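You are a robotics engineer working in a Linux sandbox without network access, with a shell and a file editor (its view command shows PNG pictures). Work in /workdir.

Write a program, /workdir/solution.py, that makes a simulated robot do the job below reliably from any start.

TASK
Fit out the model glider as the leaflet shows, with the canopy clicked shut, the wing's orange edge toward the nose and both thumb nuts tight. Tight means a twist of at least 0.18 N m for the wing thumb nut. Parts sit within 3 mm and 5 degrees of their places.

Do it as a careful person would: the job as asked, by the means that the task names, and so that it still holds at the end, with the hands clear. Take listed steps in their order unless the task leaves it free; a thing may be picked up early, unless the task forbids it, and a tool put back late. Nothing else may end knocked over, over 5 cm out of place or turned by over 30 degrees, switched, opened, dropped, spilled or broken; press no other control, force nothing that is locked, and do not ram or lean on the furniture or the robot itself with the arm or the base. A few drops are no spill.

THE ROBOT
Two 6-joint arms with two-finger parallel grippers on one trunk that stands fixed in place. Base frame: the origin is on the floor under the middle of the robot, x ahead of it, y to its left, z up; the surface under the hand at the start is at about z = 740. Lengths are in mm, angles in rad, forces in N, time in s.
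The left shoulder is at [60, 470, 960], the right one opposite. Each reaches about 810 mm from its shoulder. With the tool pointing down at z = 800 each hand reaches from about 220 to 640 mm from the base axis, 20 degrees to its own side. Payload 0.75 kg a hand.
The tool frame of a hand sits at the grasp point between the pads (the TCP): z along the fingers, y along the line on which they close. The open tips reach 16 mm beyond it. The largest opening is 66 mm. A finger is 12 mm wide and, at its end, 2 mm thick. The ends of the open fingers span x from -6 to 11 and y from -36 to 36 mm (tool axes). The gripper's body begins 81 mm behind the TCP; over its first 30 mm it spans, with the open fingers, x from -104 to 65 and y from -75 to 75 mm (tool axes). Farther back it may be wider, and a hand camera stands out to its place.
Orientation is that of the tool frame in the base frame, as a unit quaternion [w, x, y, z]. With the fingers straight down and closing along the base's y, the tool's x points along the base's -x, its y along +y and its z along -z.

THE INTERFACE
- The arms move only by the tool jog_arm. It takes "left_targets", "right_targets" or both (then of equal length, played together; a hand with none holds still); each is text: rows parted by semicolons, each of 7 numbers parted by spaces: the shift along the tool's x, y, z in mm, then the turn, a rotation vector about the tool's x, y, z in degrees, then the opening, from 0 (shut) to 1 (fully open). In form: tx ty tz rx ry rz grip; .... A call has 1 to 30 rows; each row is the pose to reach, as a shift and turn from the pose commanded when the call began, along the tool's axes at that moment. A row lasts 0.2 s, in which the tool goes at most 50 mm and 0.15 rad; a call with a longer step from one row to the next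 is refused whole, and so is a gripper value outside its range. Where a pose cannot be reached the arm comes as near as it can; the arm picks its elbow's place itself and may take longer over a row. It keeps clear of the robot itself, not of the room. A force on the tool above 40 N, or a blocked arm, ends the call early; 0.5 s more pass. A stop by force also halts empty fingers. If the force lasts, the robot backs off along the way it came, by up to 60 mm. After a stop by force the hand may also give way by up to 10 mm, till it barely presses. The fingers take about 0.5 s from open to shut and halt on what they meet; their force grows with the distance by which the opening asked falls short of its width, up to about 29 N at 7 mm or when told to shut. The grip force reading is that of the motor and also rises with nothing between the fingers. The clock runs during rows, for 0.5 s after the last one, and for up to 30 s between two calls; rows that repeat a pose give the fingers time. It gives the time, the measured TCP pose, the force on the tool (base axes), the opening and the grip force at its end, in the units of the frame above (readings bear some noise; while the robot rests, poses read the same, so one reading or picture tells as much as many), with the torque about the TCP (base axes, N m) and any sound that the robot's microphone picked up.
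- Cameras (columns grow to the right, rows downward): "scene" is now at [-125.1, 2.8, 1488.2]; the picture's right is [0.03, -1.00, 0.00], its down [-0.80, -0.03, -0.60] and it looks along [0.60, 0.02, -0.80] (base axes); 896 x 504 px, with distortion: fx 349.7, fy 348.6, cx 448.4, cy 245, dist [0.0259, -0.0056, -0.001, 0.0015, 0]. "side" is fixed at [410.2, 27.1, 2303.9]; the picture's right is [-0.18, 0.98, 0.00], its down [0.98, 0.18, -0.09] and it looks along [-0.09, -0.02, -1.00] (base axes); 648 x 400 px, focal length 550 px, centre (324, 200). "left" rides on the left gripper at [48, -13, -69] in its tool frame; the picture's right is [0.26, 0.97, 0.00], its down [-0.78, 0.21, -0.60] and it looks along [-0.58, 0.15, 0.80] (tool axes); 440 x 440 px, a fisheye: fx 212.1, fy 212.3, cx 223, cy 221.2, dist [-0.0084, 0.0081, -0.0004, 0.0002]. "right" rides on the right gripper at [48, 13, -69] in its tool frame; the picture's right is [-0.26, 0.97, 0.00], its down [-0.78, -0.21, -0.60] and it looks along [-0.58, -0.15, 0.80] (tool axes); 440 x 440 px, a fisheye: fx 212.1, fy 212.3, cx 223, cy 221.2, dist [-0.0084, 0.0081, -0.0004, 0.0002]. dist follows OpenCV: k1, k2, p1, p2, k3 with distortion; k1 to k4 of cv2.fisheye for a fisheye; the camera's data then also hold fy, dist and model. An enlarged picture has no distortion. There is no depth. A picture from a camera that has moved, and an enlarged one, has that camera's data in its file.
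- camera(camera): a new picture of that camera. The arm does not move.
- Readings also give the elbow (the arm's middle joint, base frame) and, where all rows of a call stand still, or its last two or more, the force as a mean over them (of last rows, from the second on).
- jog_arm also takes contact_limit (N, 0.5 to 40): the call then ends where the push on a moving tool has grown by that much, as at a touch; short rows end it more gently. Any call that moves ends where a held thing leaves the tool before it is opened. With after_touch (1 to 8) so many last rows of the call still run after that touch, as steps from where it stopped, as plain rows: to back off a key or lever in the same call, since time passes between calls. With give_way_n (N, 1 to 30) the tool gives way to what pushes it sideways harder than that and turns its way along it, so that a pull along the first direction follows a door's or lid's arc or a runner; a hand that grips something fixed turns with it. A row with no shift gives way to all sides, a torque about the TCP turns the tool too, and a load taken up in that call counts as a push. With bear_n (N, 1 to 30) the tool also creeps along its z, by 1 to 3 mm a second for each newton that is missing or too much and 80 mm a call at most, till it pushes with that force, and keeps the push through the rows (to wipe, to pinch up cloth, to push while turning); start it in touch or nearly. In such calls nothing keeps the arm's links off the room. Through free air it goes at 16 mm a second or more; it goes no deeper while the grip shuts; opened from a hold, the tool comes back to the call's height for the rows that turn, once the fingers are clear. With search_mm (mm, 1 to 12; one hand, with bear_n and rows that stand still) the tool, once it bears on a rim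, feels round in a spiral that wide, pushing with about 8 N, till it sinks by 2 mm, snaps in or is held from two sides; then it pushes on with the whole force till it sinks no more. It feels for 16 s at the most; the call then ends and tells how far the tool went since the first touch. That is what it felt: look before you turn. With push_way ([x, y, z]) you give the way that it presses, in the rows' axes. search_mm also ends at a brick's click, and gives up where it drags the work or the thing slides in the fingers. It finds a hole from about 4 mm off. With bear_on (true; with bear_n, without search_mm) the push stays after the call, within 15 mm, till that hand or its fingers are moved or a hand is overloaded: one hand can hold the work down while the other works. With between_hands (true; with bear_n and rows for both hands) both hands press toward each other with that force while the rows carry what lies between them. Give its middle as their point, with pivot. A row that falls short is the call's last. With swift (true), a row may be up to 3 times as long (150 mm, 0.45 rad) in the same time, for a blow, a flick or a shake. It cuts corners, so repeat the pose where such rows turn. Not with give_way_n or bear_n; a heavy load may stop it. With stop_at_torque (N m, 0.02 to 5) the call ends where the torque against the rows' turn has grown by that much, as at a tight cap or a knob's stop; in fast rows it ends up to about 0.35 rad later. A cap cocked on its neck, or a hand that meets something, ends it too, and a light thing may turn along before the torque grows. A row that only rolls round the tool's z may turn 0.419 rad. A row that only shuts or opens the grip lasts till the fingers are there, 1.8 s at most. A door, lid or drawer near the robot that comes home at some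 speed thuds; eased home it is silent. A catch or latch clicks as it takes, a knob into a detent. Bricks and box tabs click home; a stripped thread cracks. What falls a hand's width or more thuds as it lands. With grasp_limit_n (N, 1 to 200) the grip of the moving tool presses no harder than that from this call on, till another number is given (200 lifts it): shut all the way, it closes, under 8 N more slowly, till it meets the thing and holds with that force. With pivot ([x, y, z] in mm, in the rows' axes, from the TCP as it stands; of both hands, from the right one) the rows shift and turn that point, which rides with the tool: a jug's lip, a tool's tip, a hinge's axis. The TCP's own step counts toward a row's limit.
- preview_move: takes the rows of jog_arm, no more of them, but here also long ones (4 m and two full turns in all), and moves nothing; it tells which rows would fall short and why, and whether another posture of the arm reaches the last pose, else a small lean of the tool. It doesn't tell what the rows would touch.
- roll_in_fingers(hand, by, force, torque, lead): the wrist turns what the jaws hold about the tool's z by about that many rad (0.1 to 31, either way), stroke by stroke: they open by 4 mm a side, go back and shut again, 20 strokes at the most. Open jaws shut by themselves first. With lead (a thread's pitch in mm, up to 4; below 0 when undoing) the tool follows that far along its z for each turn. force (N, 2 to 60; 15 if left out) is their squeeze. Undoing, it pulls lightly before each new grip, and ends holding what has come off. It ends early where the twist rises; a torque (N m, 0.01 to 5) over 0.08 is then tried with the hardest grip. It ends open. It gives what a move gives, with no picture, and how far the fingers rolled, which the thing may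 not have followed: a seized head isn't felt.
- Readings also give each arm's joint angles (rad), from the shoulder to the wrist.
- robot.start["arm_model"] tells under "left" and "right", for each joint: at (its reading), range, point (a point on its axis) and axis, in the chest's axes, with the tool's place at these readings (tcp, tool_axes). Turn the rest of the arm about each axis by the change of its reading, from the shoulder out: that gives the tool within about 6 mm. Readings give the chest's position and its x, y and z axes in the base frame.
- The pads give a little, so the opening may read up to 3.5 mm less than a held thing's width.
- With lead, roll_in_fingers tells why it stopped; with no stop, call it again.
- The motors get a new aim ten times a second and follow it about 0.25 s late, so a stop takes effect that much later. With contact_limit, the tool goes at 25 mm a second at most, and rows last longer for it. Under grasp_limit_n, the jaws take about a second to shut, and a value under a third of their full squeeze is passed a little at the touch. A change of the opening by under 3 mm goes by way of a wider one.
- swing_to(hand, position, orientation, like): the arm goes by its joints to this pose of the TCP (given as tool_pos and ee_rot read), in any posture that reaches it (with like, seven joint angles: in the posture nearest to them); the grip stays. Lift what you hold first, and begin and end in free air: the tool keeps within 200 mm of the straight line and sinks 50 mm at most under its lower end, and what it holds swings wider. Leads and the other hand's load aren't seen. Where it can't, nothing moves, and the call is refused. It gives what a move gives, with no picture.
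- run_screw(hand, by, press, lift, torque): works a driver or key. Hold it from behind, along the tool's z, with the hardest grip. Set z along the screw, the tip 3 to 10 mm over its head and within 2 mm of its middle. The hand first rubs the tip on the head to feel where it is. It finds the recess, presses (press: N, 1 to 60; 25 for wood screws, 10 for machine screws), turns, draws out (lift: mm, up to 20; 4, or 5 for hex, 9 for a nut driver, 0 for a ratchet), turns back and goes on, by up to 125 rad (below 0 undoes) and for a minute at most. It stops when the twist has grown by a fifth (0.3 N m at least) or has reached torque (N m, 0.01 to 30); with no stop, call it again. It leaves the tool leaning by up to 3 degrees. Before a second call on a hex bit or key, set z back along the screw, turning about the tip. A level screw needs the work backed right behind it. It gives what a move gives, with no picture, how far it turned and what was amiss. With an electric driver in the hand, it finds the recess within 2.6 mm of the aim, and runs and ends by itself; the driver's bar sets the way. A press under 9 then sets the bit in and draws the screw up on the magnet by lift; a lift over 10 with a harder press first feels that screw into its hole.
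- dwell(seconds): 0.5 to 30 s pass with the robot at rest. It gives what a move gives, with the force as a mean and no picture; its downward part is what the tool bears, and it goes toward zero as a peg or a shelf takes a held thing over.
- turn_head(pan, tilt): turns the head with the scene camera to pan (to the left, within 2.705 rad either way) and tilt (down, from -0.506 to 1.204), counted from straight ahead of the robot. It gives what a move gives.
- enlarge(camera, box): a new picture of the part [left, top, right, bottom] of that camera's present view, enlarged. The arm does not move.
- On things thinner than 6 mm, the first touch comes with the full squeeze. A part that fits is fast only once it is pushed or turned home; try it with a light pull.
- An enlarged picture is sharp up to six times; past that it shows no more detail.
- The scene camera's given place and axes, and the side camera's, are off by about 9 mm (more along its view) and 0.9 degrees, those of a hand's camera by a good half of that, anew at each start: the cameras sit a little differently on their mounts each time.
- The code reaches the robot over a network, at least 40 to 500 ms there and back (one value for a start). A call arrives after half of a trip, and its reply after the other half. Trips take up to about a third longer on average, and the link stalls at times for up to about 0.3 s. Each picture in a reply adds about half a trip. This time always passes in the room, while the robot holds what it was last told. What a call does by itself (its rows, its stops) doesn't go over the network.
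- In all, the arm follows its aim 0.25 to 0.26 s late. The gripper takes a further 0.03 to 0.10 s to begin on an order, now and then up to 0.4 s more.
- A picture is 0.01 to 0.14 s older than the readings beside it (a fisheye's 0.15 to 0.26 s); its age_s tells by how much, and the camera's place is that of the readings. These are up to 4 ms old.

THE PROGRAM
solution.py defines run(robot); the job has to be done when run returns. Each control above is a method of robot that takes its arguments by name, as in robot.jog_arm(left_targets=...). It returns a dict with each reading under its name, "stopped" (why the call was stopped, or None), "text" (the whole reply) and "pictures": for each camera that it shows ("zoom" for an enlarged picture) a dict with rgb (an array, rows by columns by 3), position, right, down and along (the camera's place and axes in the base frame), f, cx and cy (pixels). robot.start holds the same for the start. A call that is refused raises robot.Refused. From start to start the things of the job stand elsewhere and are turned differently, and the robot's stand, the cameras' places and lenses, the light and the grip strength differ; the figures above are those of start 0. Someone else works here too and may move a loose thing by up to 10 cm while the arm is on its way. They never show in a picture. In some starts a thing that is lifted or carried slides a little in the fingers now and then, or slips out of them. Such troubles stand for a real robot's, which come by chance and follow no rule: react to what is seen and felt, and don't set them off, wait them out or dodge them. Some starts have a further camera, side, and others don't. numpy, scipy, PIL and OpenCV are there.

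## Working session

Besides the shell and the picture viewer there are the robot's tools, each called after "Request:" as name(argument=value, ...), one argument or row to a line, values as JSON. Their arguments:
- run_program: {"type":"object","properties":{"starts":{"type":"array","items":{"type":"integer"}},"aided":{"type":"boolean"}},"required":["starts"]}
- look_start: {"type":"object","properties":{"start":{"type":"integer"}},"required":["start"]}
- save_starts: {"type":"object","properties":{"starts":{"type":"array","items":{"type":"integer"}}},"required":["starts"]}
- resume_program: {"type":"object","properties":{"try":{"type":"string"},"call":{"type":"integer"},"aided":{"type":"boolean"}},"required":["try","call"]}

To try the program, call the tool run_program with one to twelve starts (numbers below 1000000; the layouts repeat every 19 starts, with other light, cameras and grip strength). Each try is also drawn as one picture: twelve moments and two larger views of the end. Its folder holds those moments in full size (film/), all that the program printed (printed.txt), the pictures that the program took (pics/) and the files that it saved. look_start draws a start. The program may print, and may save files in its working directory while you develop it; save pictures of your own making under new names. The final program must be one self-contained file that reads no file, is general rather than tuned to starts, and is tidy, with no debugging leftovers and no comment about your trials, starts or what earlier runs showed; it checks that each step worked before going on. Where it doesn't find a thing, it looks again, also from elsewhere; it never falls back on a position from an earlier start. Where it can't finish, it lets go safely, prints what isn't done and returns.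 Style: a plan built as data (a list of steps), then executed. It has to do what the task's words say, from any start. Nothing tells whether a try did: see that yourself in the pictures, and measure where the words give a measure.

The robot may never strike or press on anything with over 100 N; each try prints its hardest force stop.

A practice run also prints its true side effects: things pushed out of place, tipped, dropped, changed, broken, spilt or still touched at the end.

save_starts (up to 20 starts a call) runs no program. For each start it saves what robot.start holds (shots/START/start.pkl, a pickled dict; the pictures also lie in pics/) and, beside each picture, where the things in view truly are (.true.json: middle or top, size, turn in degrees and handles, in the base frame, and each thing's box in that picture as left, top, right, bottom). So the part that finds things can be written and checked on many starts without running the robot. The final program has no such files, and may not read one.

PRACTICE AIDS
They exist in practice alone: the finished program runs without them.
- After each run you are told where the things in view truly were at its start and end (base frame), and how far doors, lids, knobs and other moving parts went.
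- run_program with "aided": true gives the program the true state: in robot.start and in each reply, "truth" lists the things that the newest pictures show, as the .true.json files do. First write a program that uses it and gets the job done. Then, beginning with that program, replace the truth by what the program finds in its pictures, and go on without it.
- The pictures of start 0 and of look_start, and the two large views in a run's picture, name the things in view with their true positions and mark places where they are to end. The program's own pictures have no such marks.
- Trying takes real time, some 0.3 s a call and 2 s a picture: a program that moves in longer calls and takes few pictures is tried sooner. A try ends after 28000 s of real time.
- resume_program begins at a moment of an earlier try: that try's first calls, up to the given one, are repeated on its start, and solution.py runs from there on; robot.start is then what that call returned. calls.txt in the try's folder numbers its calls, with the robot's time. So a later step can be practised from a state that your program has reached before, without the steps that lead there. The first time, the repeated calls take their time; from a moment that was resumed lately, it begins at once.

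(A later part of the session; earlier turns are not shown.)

```bash
cd /workdir; cat src/a_geometry.py src/b_models.py
```

```text
"""Fits out the model glider as the leaflet shows.

The kit, its parts and the grippers are described as convex solids. Fitting their edges to the
pictures tells where the parts lie, how they sit in the fingers and where the hands truly are.
Lengths are in mm. The kit frame has its origin in the middle of the board's top, x away from the
robot, y toward the glider's nose and z up.
"""
import itertools
import re
from collections import namedtuple

import cv2
import numpy as np
from scipy.linalg import block_diag
from scipy.spatial import ConvexHull
from scipy.spatial.transform import Rotation

X, Y, Z = np.eye(3)
DEG = np.pi / 180


# ---------------------------------------------------------------- rigid motions

def skew(v):
    return np.array([[0, -v[2], v[1]], [v[2], 0, -v[0]], [-v[1], v[0], 0.0]])


def rotation(vector):
    return cv2.Rodrigues(np.asarray(vector, float))[0]


def rotvec(R):
    return Rotation.from_matrix(R[:3, :3]).as_rotvec()


def pose(R=None, p=(0, 0, 0)):
    T = np.eye(4)
    if R is not None:
        T[:3, :3] = R[:3, :3]
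    T[:3, 3] = p
    return T


def shift(*p):
    return pose(None, np.ravel(p))


def turn(axis, angle):
    return pose(rotation(np.asarray(axis, float) * angle))


def inverse(T):
    return pose(T[:3, :3].T, -T[:3, :3].T @ T[:3, 3])


def apply(T, points):
    return np.asarray(points, float) @ T[:3, :3].T + T[:3, 3]


def nudge(T, twist):
    """T shifted by twist[:3] and turned about its own origin by twist[3:], in the outer axes."""
    return pose(rotation(twist[3:]) @ T[:3, :3], T[:3, 3] + twist[:3])


def twist_between(A, B):
    """The twist that nudges A onto B."""
    return np.r_[B[:3, 3] - A[:3, 3], rotvec(B[:3, :3] @ A[:3, :3].T)]


def raised(T, by):
    return shift(0, 0, by) @ T


def unit(v):
    return v / np.maximum(np.linalg.norm(v, axis=-1, keepdims=True), 1e-12)


def angle_between(a, b):
    return float(np.arccos(np.clip(unit(a) @ unit(b), -1, 1)))


def swing_onto(a, b):
    """The least rotation that takes direction a to direction b."""
    axis = np.cross(a, b)
    if np.linalg.norm(axis) < 1e-9:
        axis = np.cross(a, np.eye(3)[np.argmin(np.abs(a))])
    return rotation(unit(axis) * angle_between(a, b))


def wrap(angle, period=2 * np.pi):
    return (angle + period / 2) % period - period / 2


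# ---------------------------------------------------------------- solids

def rounded(corners, radius, steps=3):
    """Outline of a convex polygon (anticlockwise) with its corners rounded."""
    corners = np.asarray(corners, float)
    radii = np.broadcast_to(radius, len(corners))
    outline = []
    for before, here, after, r in zip(np.roll(corners, 1, 0), corners, np.roll(corners, -1, 0), radii):
        a, b = unit(here - before), unit(after - here)
        start = np.arctan2(-a[0], a[1])
        bend = wrap(np.arctan2(-b[0], b[1]) - start)
        centre = here + unit(b - a) * r / np.cos(bend / 2)
        angles = start + bend * np.linspace(0, 1, steps + 1 if r else 1)
        outline += list(centre + r * np.c_[np.cos(angles), np.sin(angles)])
    return np.array(outline)


def inset(outline, by):
    a = unit(outline - np.roll(outline, 1, 0))
    b = np.roll(a, -1, 0)
    inward = np.c_[-(a + b)[:, 1], (a + b)[:, 0]] / (1 + (a * b).sum(1, keepdims=True))
    return outline + by * inward


def slab(outline, z0, z1, below=0.0, above=0.0):
    """Corners of a prism whose lower and upper edges are rounded."""
    def levels(z, r, inward):
        angles = np.array([0, 0.5, 1] if r else [0]) * np.pi / 2
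        return [(z + inward * r * (1 - np.sin(t)), r * (1 - np.cos(t))) for t in angles]
    outline = np.asarray(outline, float)
    return np.vstack([np.c_[inset(outline, by), np.full(len(outline), z)]
                      for z, by in levels(z0, below, 1) + levels(z1, above, -1)])


def rectangle(x0, x1, y0, y1):
    return np.array([(x0, y0), (x1, y0), (x1, y1), (x0, y1)], float)


def box(x0, x1, y0, y1, z0, z1, radius=0.0):
    if not radius:
        return slab(rectangle(x0, x1, y0, y1), z0, z1)
    return slab(rounded(rectangle(x0, x1, y0, y1), radius * 1.01, 2), z0, z1, radius, radius)


def lathe(profile, at=(0, 0, 0), axis=Z, sides=20):
    """Corners of a convex body of revolution, from (height, radius) pairs."""
    angles = np.arange(sides) * 2 * np.pi / sides
    points = np.vstack([np.c_[r * np.cos(angles), r * np.sin(angles), np.full(sides, h)] for h, r in profile])
    return points @ swing_onto(Z, axis).T + at


def disc(at, radius):
    return lathe([(-0.3, radius), (0.05, radius)], at, sides=16)


class Solid:
    """A convex solid of one material."""

    def __init__(self, material, corners):
        self.material = material
        self.corners = np.asarray(corners, float)
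        self.hull = ConvexHull(self.corners)
        self.planes = self.hull.equations[np.unique(self.hull.equations.round(4) + 0.0, axis=0, return_index=True)[1]]
        self.middle = (self.corners.min(0) + self.corners.max(0)) / 2
        self.radius = np.linalg.norm(self.corners - self.middle, axis=1).max()

    def edges(self):
        """Yields both ends of each edge and the normals of the faces beside it."""
        normals = self.hull.equations[:, :3]
        for face, (ends, others) in enumerate(zip(self.hull.simplices, self.hull.neighbors)):
            for k, other in enumerate(others):
                if face < other and normals[face] @ normals[other] < 0.99999:
                    yield ends[k - 1], ends[k - 2], normals[face], normals[other]


class Shape:
    """A rigid set of solids, with its edges cut into short pieces."""

    def __init__(self, *solids):
        self.solids = [Solid(material, corners) for material, corners in solids]
        self.corners = np.vstack([s.corners for s in self.solids])
        self.middles = np.array([s.middle for s in self.solids])
        self.radii = np.array([s.radius for s in self.solids])
        pieces, normals, first = [], [], 0
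        for number, solid in enumerate(self.solids):
            for i, j, one, other in solid.edges():
                count = int(np.linalg.norm(solid.corners[i] - solid.corners[j]) / 15) + 1
                for k in range(count):
                    pieces.append((number, first + i, first + j, k / count, (k + 1) / count))
                    normals.append((one, other))
            first += len(solid.corners)
        pieces = np.array(pieces)
        self.edge_solid = pieces[:, 0].astype(int)
        self.edge_ends = pieces[:, 1:3].astype(int)
        self.edge_span = pieces[:, 3:]
        self.edge_normals = np.array(normals)
        self.edge_sharp = (self.edge_normals[:, 0] * self.edge_normals[:, 1]).sum(1) < np.cos(55 * DEG)

    def along_edges(self, pieces, fraction):
        a, b = self.corners[self.edge_ends[pieces].T]
        low, high = self.edge_span[pieces].T
        return a + (b - a) * (low + (high - low) * fraction)[:, None]

    def depth_inside(self, points, margin):
        """How deep the deepest of the points lies in the shape grown by margin."""
        deepest = 0.0
        near = np.linalg.norm(points[:, None] - self.middles, axis=2) < self.radii + margin
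        for k in np.flatnonzero(near.any(0)):
            planes = self.solids[k].planes
            deepest = max(deepest, margin - (points[near[:, k]] @ planes[:, :3].T + planes[:, 3]).max(1).min())
        return deepest


class Body:
    """A shape at a pose. Bodies that are only masks hide others and are not fitted themselves."""

    def __init__(self, shape, T, mask=False):
        self.shape, self.T, self.mask = shape, T, mask
# ---------------------------------------------------------------- the kit and the hands

COLOURS = dict(wood=(200, 160, 100), table=(150, 143, 136), white=(220, 215, 205), grey=(70, 70, 70),
               black=(35, 33, 32), hole=(25, 22, 20), finger=(22, 20, 18), orange=(205, 90, 30),
               red=(170, 35, 30), blue=(55, 85, 160), green=(50, 120, 65), gold=(200, 165, 75))
FISHEYE_FIELD = 1.06
TABLE_HEIGHT = 740
BOARD_HALF = np.array([135, 430])
BOARD_THICKNESS = 12

TABLE = Shape(("table", box(-400, 400, -700, 700, -40, -BOARD_THICKNESS - 0.01)))
BOARD = Shape(
    ("wood", box(-135, 135, -429.5, 429.5, -BOARD_THICKNESS, 0, 1.5)),
    *[("black", box(-128, -72, y - 5, y + 5, 0, 10, 1)) for y in (-110, 110)],
    *[("black", box(x - 5, x + 5, -295, -245, 0, 10, 1)) for x in (0, 80)],
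    ("grey", box(-110, -70, -410, -310, 0, 10)),
    *[("hole", disc((-90, y, 10), 5.1)) for y in (-390, -330)],
    ("black", box(75, 105, 310, 322, 0, 50, 1.5)),
    ("steel", lathe([(322, 5.5), (344, 5.5)], (90, 0, 34), Y, 12)))

DECK = 75
AXIS = 57.7


def below_deck(corners):
    return np.minimum(corners, (np.inf, np.inf, DECK - 0.3))


FUSELAGE = Shape(
    ("grey", box(-45, 45, -70, 110, 0, 14, 1.5)),
    ("black", box(-6, 6, -5, 50, 14, 40, 1)),
    ("white", below_deck(lathe([(-30, 23.8), (153.5, 23.8), (172, 16.1)], (0, 0, AXIS), Y, 32))),
    ("white", below_deck(np.vstack([lathe([(-30, 23)], (0, 0, AXIS), Y), lathe([(-84, 10)], (0, 0, 63), Y)]))),
    ("white", np.vstack([lathe([(-84, 10)], (0, 0, 63), Y), lathe([(-180, 8)], (0, 0, 64), Y)])),
    ("steel", lathe([(172, 6), (195, 6), (196, 5)], (0, 0, AXIS), Y)),
    ("white", box(-21.5, 21.5, 30, 152, DECK - 8, DECK - 0.2)),
    *[("white", box(x, x + 3, 41, 148, DECK - 0.2, 82.8)) for x in (-16.5, 13.5)],
    *[("white", box(-13.5, 13.5, y, y + 3, DECK - 0.2, 82.8)) for y in (41, 73, 117, 145)],
    ("white", box(-46, 46, -34, 24, 69, DECK, 1.5)),
    *[("steel", lathe([(DECK, 3), (98, 3), (99, 2)], (x, -5, 0), sides=12)) for x in (-30, 30)],
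    ("white", box(-14, 14, -178, -128, 68, DECK, 1.5)),
    *[("steel", lathe([(DECK, 2.5), (94, 2.5), (95, 1.5)], (0, y, 0), sides=12)) for y in (-165, -141)])

WING = Shape(
    ("white", slab(rounded([(-60, -28.2), (60, -28.2), (180, -12.3), (180, 28), (-180, 28), (-180, -12.3)],
                           [0, 0, 11.6, 18.8, 18.8, 11.6]), 0, 9, 2.9, 2.9)),
    ("orange", box(-157.5, 157.5, 19, 28.3, -0.3, 9.3, 2)),
    *[("orange", box(x, x + 24, -15, 21, 8, 9.2)) for x in (-132, 108)],
    *[("hole", disc((x, 0, 9), 3.3)) for x in (-30, 30)],
    *[("hole", disc((x, 8, 9), 4.2)) for x in (-152, 152)])
TAILPLANE = Shape(
    ("white", slab(rounded(rectangle(-65, 65, -23, 23), 11.6), 0, 8, 2.4, 2.4)),
    *[("hole", disc((0, y, z), 2.6)) for y in (-12, 12) for z in (0.25, 8)])
FIN = Shape(
    ("orange", box(-6.4, 6.4, -23, 23, 0, 13.5)),
    ("orange", slab(rounded([(-23, 12.5), (23, 12.5), (-6, 75), (-30, 75)], [0, 0, 3.6, 3.6]),
                    -3.2, 3.2, 1.5, 1.5)[:, [2, 0, 1]]))
NOSE = Shape(
    ("orange", lathe([(0, 16.1), (16.4, 16.1), (26, 15.3), (36, 12.9), (45, 8.6), (51.4, 2.8)], sides=24)),
    ("hole", disc((0, 0, 0.25), 6.3)))
CANOPY = Shape(("black", slab(rounded(rectangle(-20, 20, -57, 57), 8.5), 0, 32, 0, 7)))
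NUT = Shape(
    ("red", lathe([(5, 12.9), (15, 12.9)], sides=24)),
    ("red", lathe([(0, 7), (5, 7)], sides=12)),
    *[("hole", disc((0, 0, z), 3.2)) for z in (0.25, 15)])
SENSOR = Shape(
    ("steel", lathe([(0, 4), (8, 4)], sides=12)),
    ("steel", lathe([(8, 9.8), (20, 9.8)], sides=6)),
    ("steel", lathe([(20, 8), (29, 8), (30, 7)], sides=16)),
    ("green", lathe([(22, 8.15), (29, 8.15)], sides=16)),
    ("brass", lathe([(30, 3), (36, 3)], sides=12)))


def block(material, length):
    return Shape((material, box(-13, 13, -length / 2, length / 2, 0, 24)))


# A hand's pose is that of the point midway between its fingertips, with the tool's axes.
TIP = shift(3.6, 0, 15)


def frustum(near, far):
    """Corners between two cross-sections of a finger, each as (x0, x1, y0, y1, z) in the tool frame."""
    return np.array([(x, y, s[4]) for s in (near, far) for x in s[:2] for y in s[2:4]]) - TIP[:3, 3]


FINGER = frustum((-1.3, 8.6, 0, 1.6, 16), (-20.4, 18.5, 5.2, 24, -35))
KNUCKLE = frustum((-20.5, 18.6, 5.1, 24.1, -34), (-30, 32, 6, 29, -48)), frustum((-30, 32, 6, 29, -48), (-27, 27, 7, 29, -81))


def finger_pair(gap, *solids):
    return Shape(*[("finger", (corners + (0, gap / 2, 0)) * (1, side, 1)) for corners in solids for side in (-1, 1)])


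def skin(corners, spacing):
    """Points on the surface of a solid with eight corners that are ordered like those of a frustum."""
    c = np.reshape(corners, (2, 2, 2, 3))
    counts = [int(np.linalg.norm(np.diff(c, axis=k), axis=-1).max() / spacing) + 2 for k in range(3)]
    grid = np.stack(np.meshgrid(*[np.linspace(0, 1, n) for n in counts], indexing="ij"), -1).reshape(-1, 3)
    a, b, d = (np.c_[1 - t, t] for t in grid[((grid == 0) | (grid == 1)).any(1)].T)
    return np.einsum("ni,nj,nk,ijkc->nc", a, b, d, c)


FINGER_SKIN = skin(frustum((-1.3, 8.6, 0, 1.6, 16), (-8.8, 12.5, 2, 10.4, -4)), 5)
SHANK_SKIN = np.vstack([skin(frustum((-8.8, 12.5, 2, 10.4, -4), (-20.4, 18.5, 5.2, 24, -35)), 10),
                        skin(KNUCKLE[1], 14)])
BODY_SKIN = np.vstack([skin(frustum((-30, 30, -75, 75, -79), (-38, 38, -75, 75, -115)), 20),
                       skin(frustum((44, 67, -24, 24, -66), (44, 69, -24, 24, -92)), 20),
                       skin(frustum((-108, -68, -23, 23, -96), (-122, -40, -23, 23, -145)), 20),
                       skin(frustum((-45, 35, -35, 35, -130), (-45, 45, -40, 40, -235)), 30)])
BACKDROP = Shape(("table", box(-900, 900, -900, 900, 150, 160)))
```

```bash
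cd /workdir; cat src/d_arm.py
```

```text
# ---------------------------------------------------------------- arms

UPPER_ARM = np.array([59.55, 0, 300])
FOREARM = 300.0
WRIST_TO_TCP = 199.7
SHOULDER = {"left": np.array([60, 470, 960.0]), "right": np.array([60, -470, 960.0])}
JOINT_SIGNS = {"left": np.array([-1, 1, 1, -1, 1, -1]), "right": np.ones(6)}
# The elbow is kept bent and the wrist away from its singular posture, inside the joints' true ranges.
JOINT_LOW = np.array([-1.3, -1.0, 0.5, -1.9, 0.35, -2.95])
JOINT_HIGH = np.array([1.7, 1.15, 2.55, 1.9, 2.12, 2.95])
# How far a joint sags, and how far it trails a slow command because of friction.
SAG = np.array([0, 20, 10, 0, 0, 0]) / 1000
TRAIL = np.array([5.7, 13.5, 9, 3, 3, 4.5]) / 1000
JOINT_SETS = np.array(list(itertools.product((0, 1), repeat=6)))
FULL_GAP = 66.0


def spin(axis, angles):
    """Rotations about the y (1) or z (2) axis by an array of angles."""
    R = np.zeros(np.shape(angles) + (3, 3))
    i, j = (axis + 1) % 3, (axis + 2) % 3
    R[..., axis, axis] = 1
    R[..., i, i] = R[..., j, j] = np.cos(angles)
    R[..., j, i] = np.sin(angles)
    R[..., i, j] = -R[..., j, i]
    return R


def forward(side, joints):
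    """TCP poses and elbow places in the base frame, for one set of joint angles or for many."""
    q = np.moveaxis(joints * JOINT_SIGNS[side], -1, 0)
    upper = spin(2, q[0]) @ spin(1, q[1])
    fore = upper @ spin(1, q[2])
    elbow = SHOULDER[side] + upper @ UPPER_ARM
    T = np.zeros(q.shape[1:] + (4, 4))
    T[..., :3, :3] = fore @ spin(2, q[3]) @ spin(1, q[4]) @ spin(2, q[5])
    T[..., :3, 3] = elbow + FOREARM * fore[..., 2] + WRIST_TO_TCP * T[..., :3, 2]
    T[..., 3, 3] = 1
    return T, elbow


def backward(side, T):
    """Joint angles for TCP poses in the base frame. For poses out of reach the arm points at them."""
    x, y, z = np.moveaxis(T[..., :3, 3] - WRIST_TO_TCP * T[..., :3, 2] - SHOULDER[side], -1, 0)
    length, lead = np.linalg.norm(UPPER_ARM), np.arctan2(UPPER_ARM[0], UPPER_ARM[2])
    bend = np.arccos(np.clip((x * x + y * y + z * z - length ** 2 - FOREARM ** 2) / (2 * length * FOREARM), -1, 0.98))
    waist = np.arctan2(y, x)
    lift = np.arctan2(np.hypot(x, y), z) - np.arctan2(FOREARM * np.sin(bend), length + FOREARM * np.cos(bend))
    M = np.swapaxes(spin(2, waist) @ spin(1, lift + bend), -1, -2) @ T[..., :3, :3]
    wrist = np.arctan2(M[..., 1, 2], M[..., 0, 2]), np.arccos(np.clip(M[..., 2, 2], -1, 1)), np.arctan2(M[..., 2, 1], -M[..., 2, 0])
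    return np.stack([waist, lift - lead, bend + lead, *wrist], -1) * JOINT_SIGNS[side]


def joint_room(joints):
    """How far, in rad, joint angles stay from the nearest limit."""
    return np.minimum(joints - JOINT_LOW, JOINT_HIGH - joints).min(-1)


def screw(twist):
    return pose(rotation(twist[3:]), twist[:3])


class Calibration:
    """A Kalman filter over what stands between an arm's readings and its true pose in the kit frame.

    The state holds the base's error, the joints' offsets, their play at the present posture and the
    error of the camera's mount.
    """
    BASE, OFFSETS, PLAY, MOUNT = (slice(k, k + 6) for k in range(0, 24, 6))
    PLAY_SPREAD = np.array([1.2, 1.5, 2, 3, 3, 3]) / 1000

    def __init__(self, side, base, mount):
        self.side, self.first_base, self.mount = side, base, mount
        self.state = np.zeros(24)
        self.covariance = np.diag(np.r_[16, 16, 5, np.array([0.4, 0.4, 1.2, 1, 1.2, 1.2, 2.5, 2.5, 2.5]) * DEG,
                                        self.PLAY_SPREAD, 0.3, 0.3, 0.4, np.full(3, 0.35 * DEG)] ** 2)

    def base(self):
        return screw(self.state[self.BASE]) @ self.first_base

    def offsets(self):
        return self.state[self.OFFSETS] + self.state[self.PLAY]

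    def hand(self, joints):
        return self.base() @ forward(self.side, joints + self.offsets())[0] @ TIP

    def joints(self, T):
        return backward(self.side, inverse(self.base()) @ T @ inverse(TIP)) - self.offsets()

    def camera_in_hand(self):
        return screw(self.state[self.MOUNT]) @ self.mount

    def camera(self, joints):
        return self.hand(joints) @ self.camera_in_hand()

    def slopes(self, joints):
        here, state, columns = self.camera(joints), self.state, []
        for step in np.eye(24) * 1e-5:
            self.state = state + step
            columns.append(twist_between(here, self.camera(joints)) / 1e-5)
        self.state = state
        return np.array(columns).T

    def doubt(self, joints):
        """The covariance of the camera's pose."""
        J = self.slopes(joints)
        return J @ self.covariance @ J.T

    def moved(self, distance):
        """The play of the joints is drawn anew as they move by so many rad."""
        kept = np.ones(24)
        kept[self.PLAY] = np.exp(-0.03 - distance / 0.3)
        self.state = self.state * kept
        self.covariance = self.covariance * np.outer(kept, kept)
        self.covariance[self.PLAY, self.PLAY] += np.diag(self.PLAY_SPREAD ** 2 * (1 - kept[self.PLAY] ** 2))

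    def learn(self, joints, camera, covariance):
        """Takes in where the camera was seen to be, as a fit that began from this filter's belief."""
        change = twist_between(self.camera(joints), camera)
        self.covariance = self.covariance * max(1, (4 + change @ np.linalg.solve(self.doubt(joints), change)) / 10)
        for _ in range(2):
            J = self.slopes(joints)
            gain = self.covariance @ J.T @ np.linalg.inv(J @ self.covariance @ J.T)
            self.state = self.state + gain @ twist_between(self.camera(joints), camera)
        self.covariance = self.covariance - gain @ (J @ self.covariance @ J.T - covariance) @ gain.T


class Trouble(Exception):
    """Something went otherwise than planned."""


class Hand:
    """One arm with its gripper. Joint angles are as read; poses are true ones in the kit frame.

    The arm takes only moves relative to its last command, so the hand keeps a belief about that
    command, its aim, and corrects it whenever the readings show how far the joints trail.
    """

    def __init__(self, robot, side):
        self.robot, self.side = robot, side
        self.calibration = None
        self.holding = self.hold = None
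        self.hold_support = self.held_gap = 0.0
        self.take_readings(robot.start)
        self.given_mount = inverse(self.read_pose) @ View(robot.start["pictures"][side]).given
        self.set_lead(np.zeros(6))
        self.opening = FULL_GAP
        self.sounds = []

    def take_readings(self, reply):
        def reading(name):
            return np.array(reply[f"{self.side}_{name}"], float)
        self.read_pose = pose(Rotation.from_quat(np.roll(reading("ee_rot"), -1)).as_matrix(), reading("tool_pos"))
        self.joints = backward(self.side, self.read_pose)
        self.gap = float(reading("finger_gap"))
        self.force = reading("mean force" if f"{self.side}_mean force" in reply else "wrist_force")
        self.twisting = float(-reading("wrist_torque") @ self.read_pose[:3, 2])

    def pose(self):
        return self.calibration.hand(self.joints)

    def held_pose(self):
        return self.pose() @ self.hold

    def as_read(self, way):
        """A direction of the kit frame in the base axes of the readings."""
        return self.read_pose[:3, :3] @ self.pose()[:3, :3].T @ way

    def resistance(self, way):
        """The force that the hand meets along a direction."""
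        return float(-self.force @ self.as_read(way))

    def lead(self):
        return backward(self.side, self.aim) + SAG - self.joints

    def set_lead(self, lead):
        self.aim = forward(self.side, self.joints - SAG + lead)[0]

    def note_trailing(self, ways, least):
        """In free air a joint that has just moved trails by at least a share of its friction."""
        lead = self.lead()
        self.set_lead(np.where(ways, ways * np.clip(ways * lead, least * TRAIL, TRAIL), np.clip(lead, -TRAIL, TRAIL)))

    def call(self, tool, **arguments):
        """Runs a tool that moves this arm. Returns why it was stopped, if it was."""
        before = self.joints
        reply = getattr(self.robot, tool)(**arguments)
        self.take_readings(reply)
        self.calibration.moved(np.abs(self.joints - before))
        self.sounds += re.findall(r"\w+", str(reply.get("heard", "")))
        if reply["stopped"] or tool != "jog_arm" or "bear_n" in arguments:
            self.set_lead(np.zeros(6))
        return reply["stopped"]

    def command(self, aims, opening=None, rest=0, **options):
        """Plays commanded TCP poses as rows. The grip changes with the first of them."""
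        self.opening = self.opening if opening is None else float(np.clip(opening, 0, FULL_GAP))
        aims = list(aims) + [aims[-1]] * rest
        for first in range(0, len(aims), 30):
            batch = aims[first:first + 30]
            stopped = self.jog([np.r_[D[:3, 3], rotvec(D)] for D in inverse(self.aim) @ batch], **options)
            if stopped:
                return stopped
        return None

    def jog(self, twists, **options):
        """Plays shifts and turns from the aim, along its own axes."""
        rows = [np.r_[twist[:3], twist[3:] / DEG, self.opening / FULL_GAP] for twist in twists]
        self.aim = self.aim @ screw(twists[-1])
        return self.call("jog_arm", **{f"{self.side}_targets": "; ".join(" ".join(f"{v:.3f}" for v in row) for row in rows)}, **options)

    def roll(self, angle, sink=0.0, step=0.25, **options):
        """Turns the hand about its own axis while it goes forward by sink."""
        shares = np.linspace(0, 1, min(int(abs(angle) / step) + 2, 30))[1:]
        return self.jog([np.array([0, 0, sink, 0, 0, angle]) * share for share in (*shares, 1)], **options)

    def roll_angle(self):
        return self.joints[5] * JOINT_SIGNS[self.side][5]

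    def rows_through(self, commands, step):
        """Evenly spaced poses along a path of joint angles, none too far from the one before."""
        marks = np.linspace(0, len(commands) - 1, 20 * (len(commands) - 1) + 1)
        fine = np.stack([np.interp(marks, np.arange(len(commands)), q) for q in np.transpose(commands)], 1)
        T = forward(self.side, fine)[0]
        turns = np.linalg.norm(np.diff(T[:, :3, :3], axis=0), axis=(1, 2)) / np.sqrt(2)
        effort = np.r_[0, np.cumsum(np.maximum(np.linalg.norm(np.diff(T[:, :3, 3], axis=0), axis=1) / step, turns / 0.135))]
        rows = np.linspace(0, effort[-1], int(effort[-1]) + 2)[1:]
        return list(forward(self.side, np.stack([np.interp(rows, effort, q) for q in fine.T], 1))[0])

    def follow(self, *legs, step=45.0, free=True, **options):
        """Goes along paths of joint angles, leading each joint by what it sags and trails."""
        rows, before, commands = [], self.joints, [backward(self.side, self.aim)]
        lead, ways = np.clip(self.lead(), -TRAIL, TRAIL), np.zeros(6)
        for leg in legs:
            commands = commands[-1:]
            for after in leg:
                way = np.sign(after - before) * (np.abs(after - before) > 0.002)
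                lead, ways = np.where(way, way * TRAIL * (1 if step < 10 else 0.8), lead), np.where(way, way, ways)
                commands += [before + 0.1 * (after - before) - SAG + lead, after - SAG + lead]
                before = after
            rows += self.rows_through(commands, step)
        start = self.joints
        stopped = self.command(rows, **options)
        if free and not stopped:
            self.note_trailing(ways * (np.abs(self.joints - start) > 0.004), 0.5)
        return stopped

    def line(self, start, end):
        """Joint angles along a straight line."""
        twist = twist_between(start, end)
        count = int(max(np.linalg.norm(twist[:3]) / 20, np.linalg.norm(twist[3:]) / 0.1)) + 1
        return self.calibration.joints(np.array([nudge(start, twist * (k + 1) / count) for k in range(count)]))

    def go(self, *targets, **options):
        legs = [self.line(a, b) for a, b in zip((self.pose(),) + targets, targets)]
        if joint_room(np.vstack(legs)).min() < -0.25:
            raise Trouble(f"the {self.side} hand can't reach that far")
        return self.follow(*legs, **options)

    def miss(self, target, way):
        """The twist to a target, weighted by what matters on a move along the way, and the weights."""
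        weights = block_diag(np.eye(3) - 0.6 * np.outer(way, way), np.eye(3) * 0.7 / DEG)
        return weights @ twist_between(self.pose(), target), weights

    def creep(self, target, way=Z, free=True):
        """A small exact move. Joints whose reversal would do more harm than good are left still."""
        miss, weights = self.miss(target, way)
        here, lead = self.pose(), self.lead()
        J = weights @ np.array([twist_between(here, T) for T in self.calibration.hand(self.joints + 1e-5 * np.eye(6))]).T / 1e-5
        changes = np.linalg.pinv(J * JOINT_SETS[:, None]) @ miss * JOINT_SETS
        doubts = (0.2 * np.abs(np.sign(changes) * TRAIL - lead) + 0.04 * np.abs(changes)) * JOINT_SETS * np.linalg.norm(J, axis=0)
        change = changes[(((changes @ J.T - miss) ** 2).sum(1) + (doubts ** 2).sum(1)).argmin()]
        start, lead = self.joints, np.where(change, np.sign(change) * TRAIL, lead)
        commands = [backward(self.side, self.aim), start + 0.2 * change - SAG + lead, start + change - SAG + lead]
        stopped = self.command(self.rows_through(commands, 3 if free else 2), rest=1 if free else 2)
        if free and not stopped:
            self.note_trailing(np.sign(change) * ((self.joints - start) * np.sign(change) > 0.0015), 0.85)

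    def settle(self, target, way=Z, within=0.5, tries=4):
        """Creeps on till the readings put the hand at the target."""
        for _ in range(tries):
            if np.linalg.norm(self.miss(target, way)[0]) < within:
                break
            self.creep(target, way)

    def push(self, way, distance, **options):
        """Moves the command on along a direction, whatever the hand meets."""
        steps = np.linspace(0, distance, int(abs(distance) / 2) + 2)[1:]
        return self.command([shift(self.as_read(way) * s) @ self.aim for s in steps], rest=2, **options)

    def relax(self):
        """Takes the load off a hand that leans on something, without moving it."""
        for _ in range(5):
            if np.linalg.norm(self.force * (0.4, 0.4, 1)) < 3:
                break
            self.command([shift(np.clip(self.force / (3, 3, 2), -12, 12)) @ self.aim], rest=2)
        self.set_lead(np.zeros(6))

    def grip(self, opening, **options):
        return self.command([self.aim], opening=opening, **options)
```

```bash
cd /workdir; cat src/c_vision.py
```

```text
# ---------------------------------------------------------------- pictures

CHANNELS = np.array([[0.33, 0.34, 0.33], [0.9, -0.9, 0.0], [0.0, 0.9, -0.9]], np.float32)


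class View:
    """A picture with its lens and the camera's pose in the kit frame."""

    def __init__(self, picture, T=None):
        self.rgb = picture["rgb"]
        self.given = pose(Rotation.from_matrix(np.c_[picture["right"], picture["down"], picture["along"]]).as_matrix(),
                          picture["position"])
        self.T = self.given if T is None else T
        self.focal = np.array([picture["f"], picture.get("fy", picture["f"])], float)
        self.centre = np.array([picture["cx"], picture["cy"]], float) - 0.5
        self.model = picture.get("model")
        self.dist = np.array(picture.get("dist", [0] * 5), float)
        self.size = np.array(self.rgb.shape[1::-1])
        self.signal = cv2.GaussianBlur(self.rgb.astype(np.float32) @ CHANNELS.T, (0, 0), 0.6)
        self.masks = []

    def pixels(self, points):
        """Pixels of points that are given in the camera's frame."""
        k = self.dist
        if self.model == "fisheye":
            r = np.maximum(np.hypot(points[:, 0], points[:, 1]), 1e-9)
            t = np.arctan2(r, points[:, 2])
            flat = points[:, :2] * (t * np.polyval([k[3], k[2], k[1], k[0], 1], np.minimum(t * t, 2)) / r)[:, None]
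        else:
            x, y = np.clip(points[:, :2] / np.maximum(points[:, 2:], 1e-3), -2, 2).T
            r2 = x * x + y * y
            radial = 1 + r2 * (k[0] + r2 * (k[1] + r2 * k[4]))
            flat = np.c_[x * radial + 2 * k[2] * x * y + k[3] * (r2 + 2 * x * x),
                         y * radial + 2 * k[3] * x * y + k[2] * (r2 + 2 * y * y)]
        return flat * self.focal + self.centre

    def project(self, points):
        return self.pixels(apply(inverse(self.T), np.atleast_2d(points)))

    def rays(self, pixels):
        """Unit directions through pixels, in the kit frame."""
        pixels = np.atleast_2d(pixels).astype(float)
        flat = (pixels - self.centre) / self.focal
        for _ in range(4):
            if self.model == "fisheye":
                t = np.maximum(np.linalg.norm(flat, axis=1, keepdims=True), 1e-9)
                ahead = np.c_[flat * np.sin(t) / t, np.cos(t)]
            else:
                ahead = unit(np.c_[flat, np.ones(len(flat))])
            flat = flat + (pixels - self.pixels(ahead)) / self.focal
        return ahead @ self.T[:3, :3].T

    def at_height(self, pixels, z):
        """Where the rays through pixels meet a level plane."""
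        rays = self.rays(pixels)
        return self.T[:3, 3] + rays * ((z - self.T[2, 3]) / np.minimum(rays[:, 2], -1e-3))[:, None]

    def shows(self, pixels, margin=3):
        inside = ((pixels > margin) & (pixels < self.size - 1 - margin)).all(1)
        if self.model == "fisheye":
            inside &= np.linalg.norm((pixels - self.centre) / self.focal, axis=1) < FISHEYE_FIELD
        return inside

    def faces(self, points, margin=3):
        """Which points of the kit frame lie within the picture."""
        return self.shows(self.project(points), margin) & ((np.atleast_2d(points) - self.T[:3, 3]) @ self.T[:3, 2] > 10)

    def read(self, image, pixels):
        pixels = np.asarray(pixels, np.float32)
        grid = pixels if pixels.ndim == 3 else pixels[None]
        values = cv2.remap(image, grid[..., 0], grid[..., 1], cv2.INTER_LINEAR, borderMode=cv2.BORDER_REPLICATE)
        return values if pixels.ndim == 3 else values[0]


Hits = namedtuple("Hits", "depth body solid colour normal")


def cast(eye, rays, bodies):
    """What each ray from the eye meets first. A body number of -1 stands for nothing."""
    count = len(rays)
    hits = Hits(np.full(count, 1e5), np.full(count, -1), np.full(count, -1), np.full((count, 3), np.nan), np.zeros((count, 3)))
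    for number, body in enumerate(bodies):
        origin, ways = apply(inverse(body.T), eye), rays @ body.T[:3, :3]
        toward = body.shape.middles - origin
        ahead = ways @ toward.T
        near = ((toward ** 2).sum(1) - ahead ** 2 < body.shape.radii ** 2) & (ahead > -body.shape.radii)
        for k in np.flatnonzero(near.any(0)):
            solid, which = body.shape.solids[k], np.flatnonzero(near[:, k])
            slope = ways[which] @ solid.planes[:, :3].T + 1e-12
            reach = -(solid.planes[:, :3] @ origin + solid.planes[:, 3]) / slope
            entries = np.where(slope < 0, reach, -np.inf)
            face = entries.argmax(1)
            enter = entries[np.arange(len(which)), face]
            met = (enter > 0) & (enter < np.where(slope > 0, reach, np.inf).min(1)) & (enter < hits.depth[which])
            which = which[met]
            hits.depth[which], hits.body[which], hits.solid[which] = enter[met], number, k
            hits.colour[which] = COLOURS.get(solid.material, np.nan)
            hits.normal[which] = solid.planes[face[met], :3] @ body.T[:3, :3].T
    return hits


class Edges:
    """Points on the edges of one body that a view should show, and the edges found near them."""

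    def __init__(self, view, body, bodies, most=400, spacing=3.0):
        self.view, self.body = view, body
        shape = body.shape
        everything = np.arange(len(shape.edge_solid))
        to_camera = inverse(view.T) @ body.T
        eye = inverse(to_camera)[:3, 3]
        starts, ends = shape.along_edges(everything, 0.0), shape.along_edges(everything, 1.0)
        facing = np.einsum("nij,nj->ni", shape.edge_normals, eye - starts) > 0
        pieces = np.flatnonzero((facing[:, 0] != facing[:, 1]) | (facing.all(1) & shape.edge_sharp))
        a, b = (view.pixels(apply(to_camera, p[pieces])) for p in (starts, ends))
        lengths = np.linalg.norm(b - a, axis=1) * (view.shows(a) | view.shows(b) | view.shows((a + b) / 2))
        total = np.r_[0, np.cumsum(lengths)]
        marks = np.arange(spacing / 2, total[-1], max(spacing, total[-1] / (2 * most)))
        k = np.searchsorted(total, marks) - 1
        self.pieces, self.fraction = pieces[k], (marks - total[k]) / lengths[k]
        self.points = shape.along_edges(self.pieces, self.fraction)
        tangent = unit(ends - starts)[self.pieces]
        self.uv = view.pixels(apply(to_camera, self.points))
        self.tangent = unit(view.pixels(apply(to_camera, self.points + 0.1 * tangent)) - self.uv)
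        self.across = self.tangent[:, ::-1] * (1, -1)
        self.range = np.linalg.norm(self.points - eye, axis=1)
        self.contrast = np.zeros((len(marks), 3))
        self.keep(view.shows(self.uv))
        if len(self.uv):
            self.keep_visible(bodies)
        self.keep(np.linspace(0, len(self.uv) - 1, min(most, len(self.uv))).astype(int))

    def keep(self, which):
        for name in ("pieces", "fraction", "points", "uv", "tangent", "across", "range", "contrast"):
            setattr(self, name, getattr(self, name)[which])

    def keep_visible(self, bodies):
        """Keeps the points that nothing hides and that have unlike surfaces on their two sides."""
        view, count = self.view, len(self.uv)
        sides = np.vstack([self.uv + 0.8 * self.across, self.uv - 0.8 * self.across, self.uv])
        hits = cast(view.T[:3, 3], view.rays(sides), bodies)
        depth, body, solid, colour, normal = (h.reshape(3, count, *h.shape[1:]) for h in hits)
        own = (body[:2] == bodies.index(self.body)) & (solid[:2] == self.body.shape.edge_solid[self.pieces])
        masked = np.array([b.mask for b in bodies] + [False])[body].any(0)
        lit = np.nan_to_num(colour[:2]) * (0.8 + 0.2 * normal[:2, :, 2:])
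        self.contrast = np.where(np.isnan(colour[:2]).any(0), 0, lit[0] - lit[1]) @ CHANNELS.T
        unlike = (~(colour[0] == colour[1]).all(1) & ((solid[0] != solid[1]) | (body[0] != body[1]))
                  | ((normal[0] * normal[1]).sum(1) < 0.7) | (np.abs(depth[0] - depth[1]) > 8))
        dark = (colour[:2].max(2) < 60).all(0)
        self.keep(own.any(0) & ~masked & ~dark & unlike & (depth[2] > self.range - 0.7))

    def search(self, reach):
        """Finds up to four steps in the picture across each point, within reach pixels."""
        offsets = np.arange(-reach - 1.0, reach + 1.1, 0.5)
        line = self.uv[:, None] + self.across[:, None] * offsets[:, None]
        profile = sum(self.view.read(self.view.signal, line + s * self.tangent[:, None]) for s in (-1.3, 0, 1.3)) / 3
        slope = profile[:, 2:] - profile[:, :-2]
        size = np.linalg.norm(slope, axis=2)
        expected = np.linalg.norm(self.contrast, axis=1, keepdims=True)
        agreement = np.einsum("nkc,nc->nk", unit(slope), unit(self.contrast))
        merit = np.where(expected > 45, np.clip(0.4 + agreement, 0, 1), 0.8) * size
        left, mid, right = size[:, :-2], size[:, 1:-1], size[:, 2:]
        merit = np.where((mid >= left) & (mid > right), merit[:, 1:-1], 0)
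        place = offsets[2:-2] + 0.25 * np.clip((right - left) / np.maximum(2 * mid - left - right, 1e-6), -1, 1)
        best = np.argsort(-merit, axis=1)[:, :4]
        merit = np.take_along_axis(merit, best, 1)
        strength = merit ** 2 / (merit ** 2 + np.maximum(5, 0.08 * expected) ** 2) * (merit / (merit[:, :1] + 1e-6)) ** 0.25
        return np.take_along_axis(place, best, 1), np.where(merit > 2.5, strength, 0) * np.where(expected > 45, 1, 0.8)

    def slopes(self, unknowns):
        """How the points move across their edges, in pixels, with the twist of each unknown."""
        points = apply(self.body.T, self.points)
        moves = np.stack([((self.view.project(points + 0.05 * axis) - self.uv) * self.across).sum(1) for axis in (X, Y, Z)], 1) / 0.05
        return np.hstack([((self.body in u.things) - (self.view in u.things))
                          * np.c_[moves, np.cross(points - u.things[0].T[:3, 3], moves)] for u in unknowns])

    def noise(self):
        return np.hypot(0.8, 0.35 * self.view.focal[0] / self.range)

    def matches(self):
        """For each point, how well it lies on an edge of the picture."""
        if not len(self.uv):
            return np.zeros(0)
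        found, strength = self.search(3)
        return (strength / (1 + (found / (1.5 * self.noise()[:, None])) ** 2) ** 2).max(1)

    def support(self):
        """The share of the expected edges that the picture shows."""
        weights = np.where(np.linalg.norm(self.contrast, axis=1) > 45, 1, 0.5)
        return float(self.matches() @ weights / max(weights.sum(), 10))


Unknown = namedtuple("Unknown", "things prior information")


def spread(shift_mm, turn_deg, axes=np.eye(3)):
    """The information matrix of a pose that is known to about so many mm and degrees along given axes."""
    both = np.kron(np.eye(2), axes[:3, :3])
    return both @ np.diag(np.r_[np.broadcast_to(shift_mm, 3), np.broadcast_to(turn_deg, 3) * DEG] ** -2.0) @ both.T


def unknown(things, information):
    """Views or bodies that move as one, expected where the first of them is now."""
    return Unknown(things, things[0].T.copy(), information)


class Matching:
    """The task of laying edge points on the edges found near them, linear in the twists of the unknowns.

    Priors have long tails, so that a clear picture can overrule them.
    """
    OVERLAP = 4.0

    def __init__(self, edges, unknowns, reach):
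        self.reach = reach
        self.found, self.strength = (np.vstack(a).astype(np.float32) for a in zip(*(e.search(reach) for e in edges)))
        self.slopes = np.vstack([e.slopes(unknowns) for e in edges])
        self.noise = np.concatenate([e.noise() for e in edges]).astype(np.float32)
        self.home = np.concatenate([twist_between(u.things[0].T, u.prior) for u in unknowns])
        self.information = block_diag(*[u.information for u in unknowns])

    def nearest(self, steps, tolerance, some=slice(None)):
        """For each step and point: the distance to the likeliest edge, its closeness, and its worth."""
        apart = self.found[some] - (steps @ self.slopes[some].T).astype(np.float32)[..., None]
        closeness = 1 / (1 + (apart / np.maximum(tolerance, self.noise[some])[:, None]) ** 2)
        worth = self.strength[some] * closeness
        best = worth.argmax(2)[..., None]
        return [np.take_along_axis(a, best, 2)[..., 0] for a in (apart, closeness, worth)]

    def surprise(self, steps):
        away = steps - self.home
        return (away @ self.information * away).reshape(len(steps), -1, 6).sum(2)

    def score(self, steps, tolerance, some=slice(None)):
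        worth = self.nearest(steps, tolerance, some)[2].mean(1) * len(self.noise) / (2 * self.OVERLAP)
        return worth - 5 * np.log1p(self.surprise(steps) / 4).sum(1)

    def starts(self, count):
        """The best of many random steps that keep the points within reach."""
        random = np.random.default_rng(0)
        within = self.slopes.T @ self.slopes / len(self.slopes) / (0.6 * self.reach) ** 2
        steps = np.vstack([random.standard_normal((400, len(within))) @ np.linalg.cholesky(np.linalg.inv(self.information / wide + within)).T
                           for wide in (1, 3, 9)])
        some = slice(None, None, len(self.noise) // 200 + 1)
        return steps[np.argsort(-self.score(steps, self.reach / 5, some))[:count]]

    def solve(self, tries):
        """The best twists of the unknowns, and the information that the edges give about them."""
        steps = np.zeros((1, len(self.home)))
        if tries:
            steps = np.vstack([steps, self.starts(tries)])
        for tolerance in np.geomspace(max(self.reach / 4, 1.5), self.reach / 12, 7).astype(np.float32):
            apart, closeness, worth = self.nearest(steps, tolerance)
            weighted = self.slopes.T * (worth * closeness / np.maximum(tolerance, self.noise) ** 2 / self.OVERLAP)[:, None]
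            seen = weighted @ self.slopes
            prior = self.information * np.repeat(np.minimum(1, 10 / (4 + self.surprise(steps))), 6, 1)[..., None]
            steps = steps + np.linalg.solve(seen + prior, weighted @ apart[..., None] + prior @ (self.home - steps)[..., None])[..., 0]
        best = self.score(steps, tolerance).argmax()
        return steps[best], seen[best]


def fit(sights, unknowns, reaches, tries=16):
    """Moves the unknowns till the bodies' edges lie on those in the pictures.

    A sight is a view, the bodies whose edges count in it, and all bodies that may hide them.
    Returns the information that the pictures gave about the unknowns.
    """
    seen = np.zeros((6 * len(unknowns),) * 2)
    for reach in reaches:
        edges = [Edges(view, body, bodies) for view, counted, bodies in sights for body in counted]
        edges = [e for e in edges if len(e.uv)]
        if not edges:
            break
        step, seen = Matching(edges, unknowns, reach).solve(tries if reach > 4 else 0)
        for u, twist in zip(unknowns, step.reshape(-1, 6)):
            pivot = shift(u.things[0].T[:3, 3])
            motion = nudge(pivot, twist) @ inverse(pivot)
            for thing in u.things:
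                thing.T = motion @ thing.T
    return seen
```

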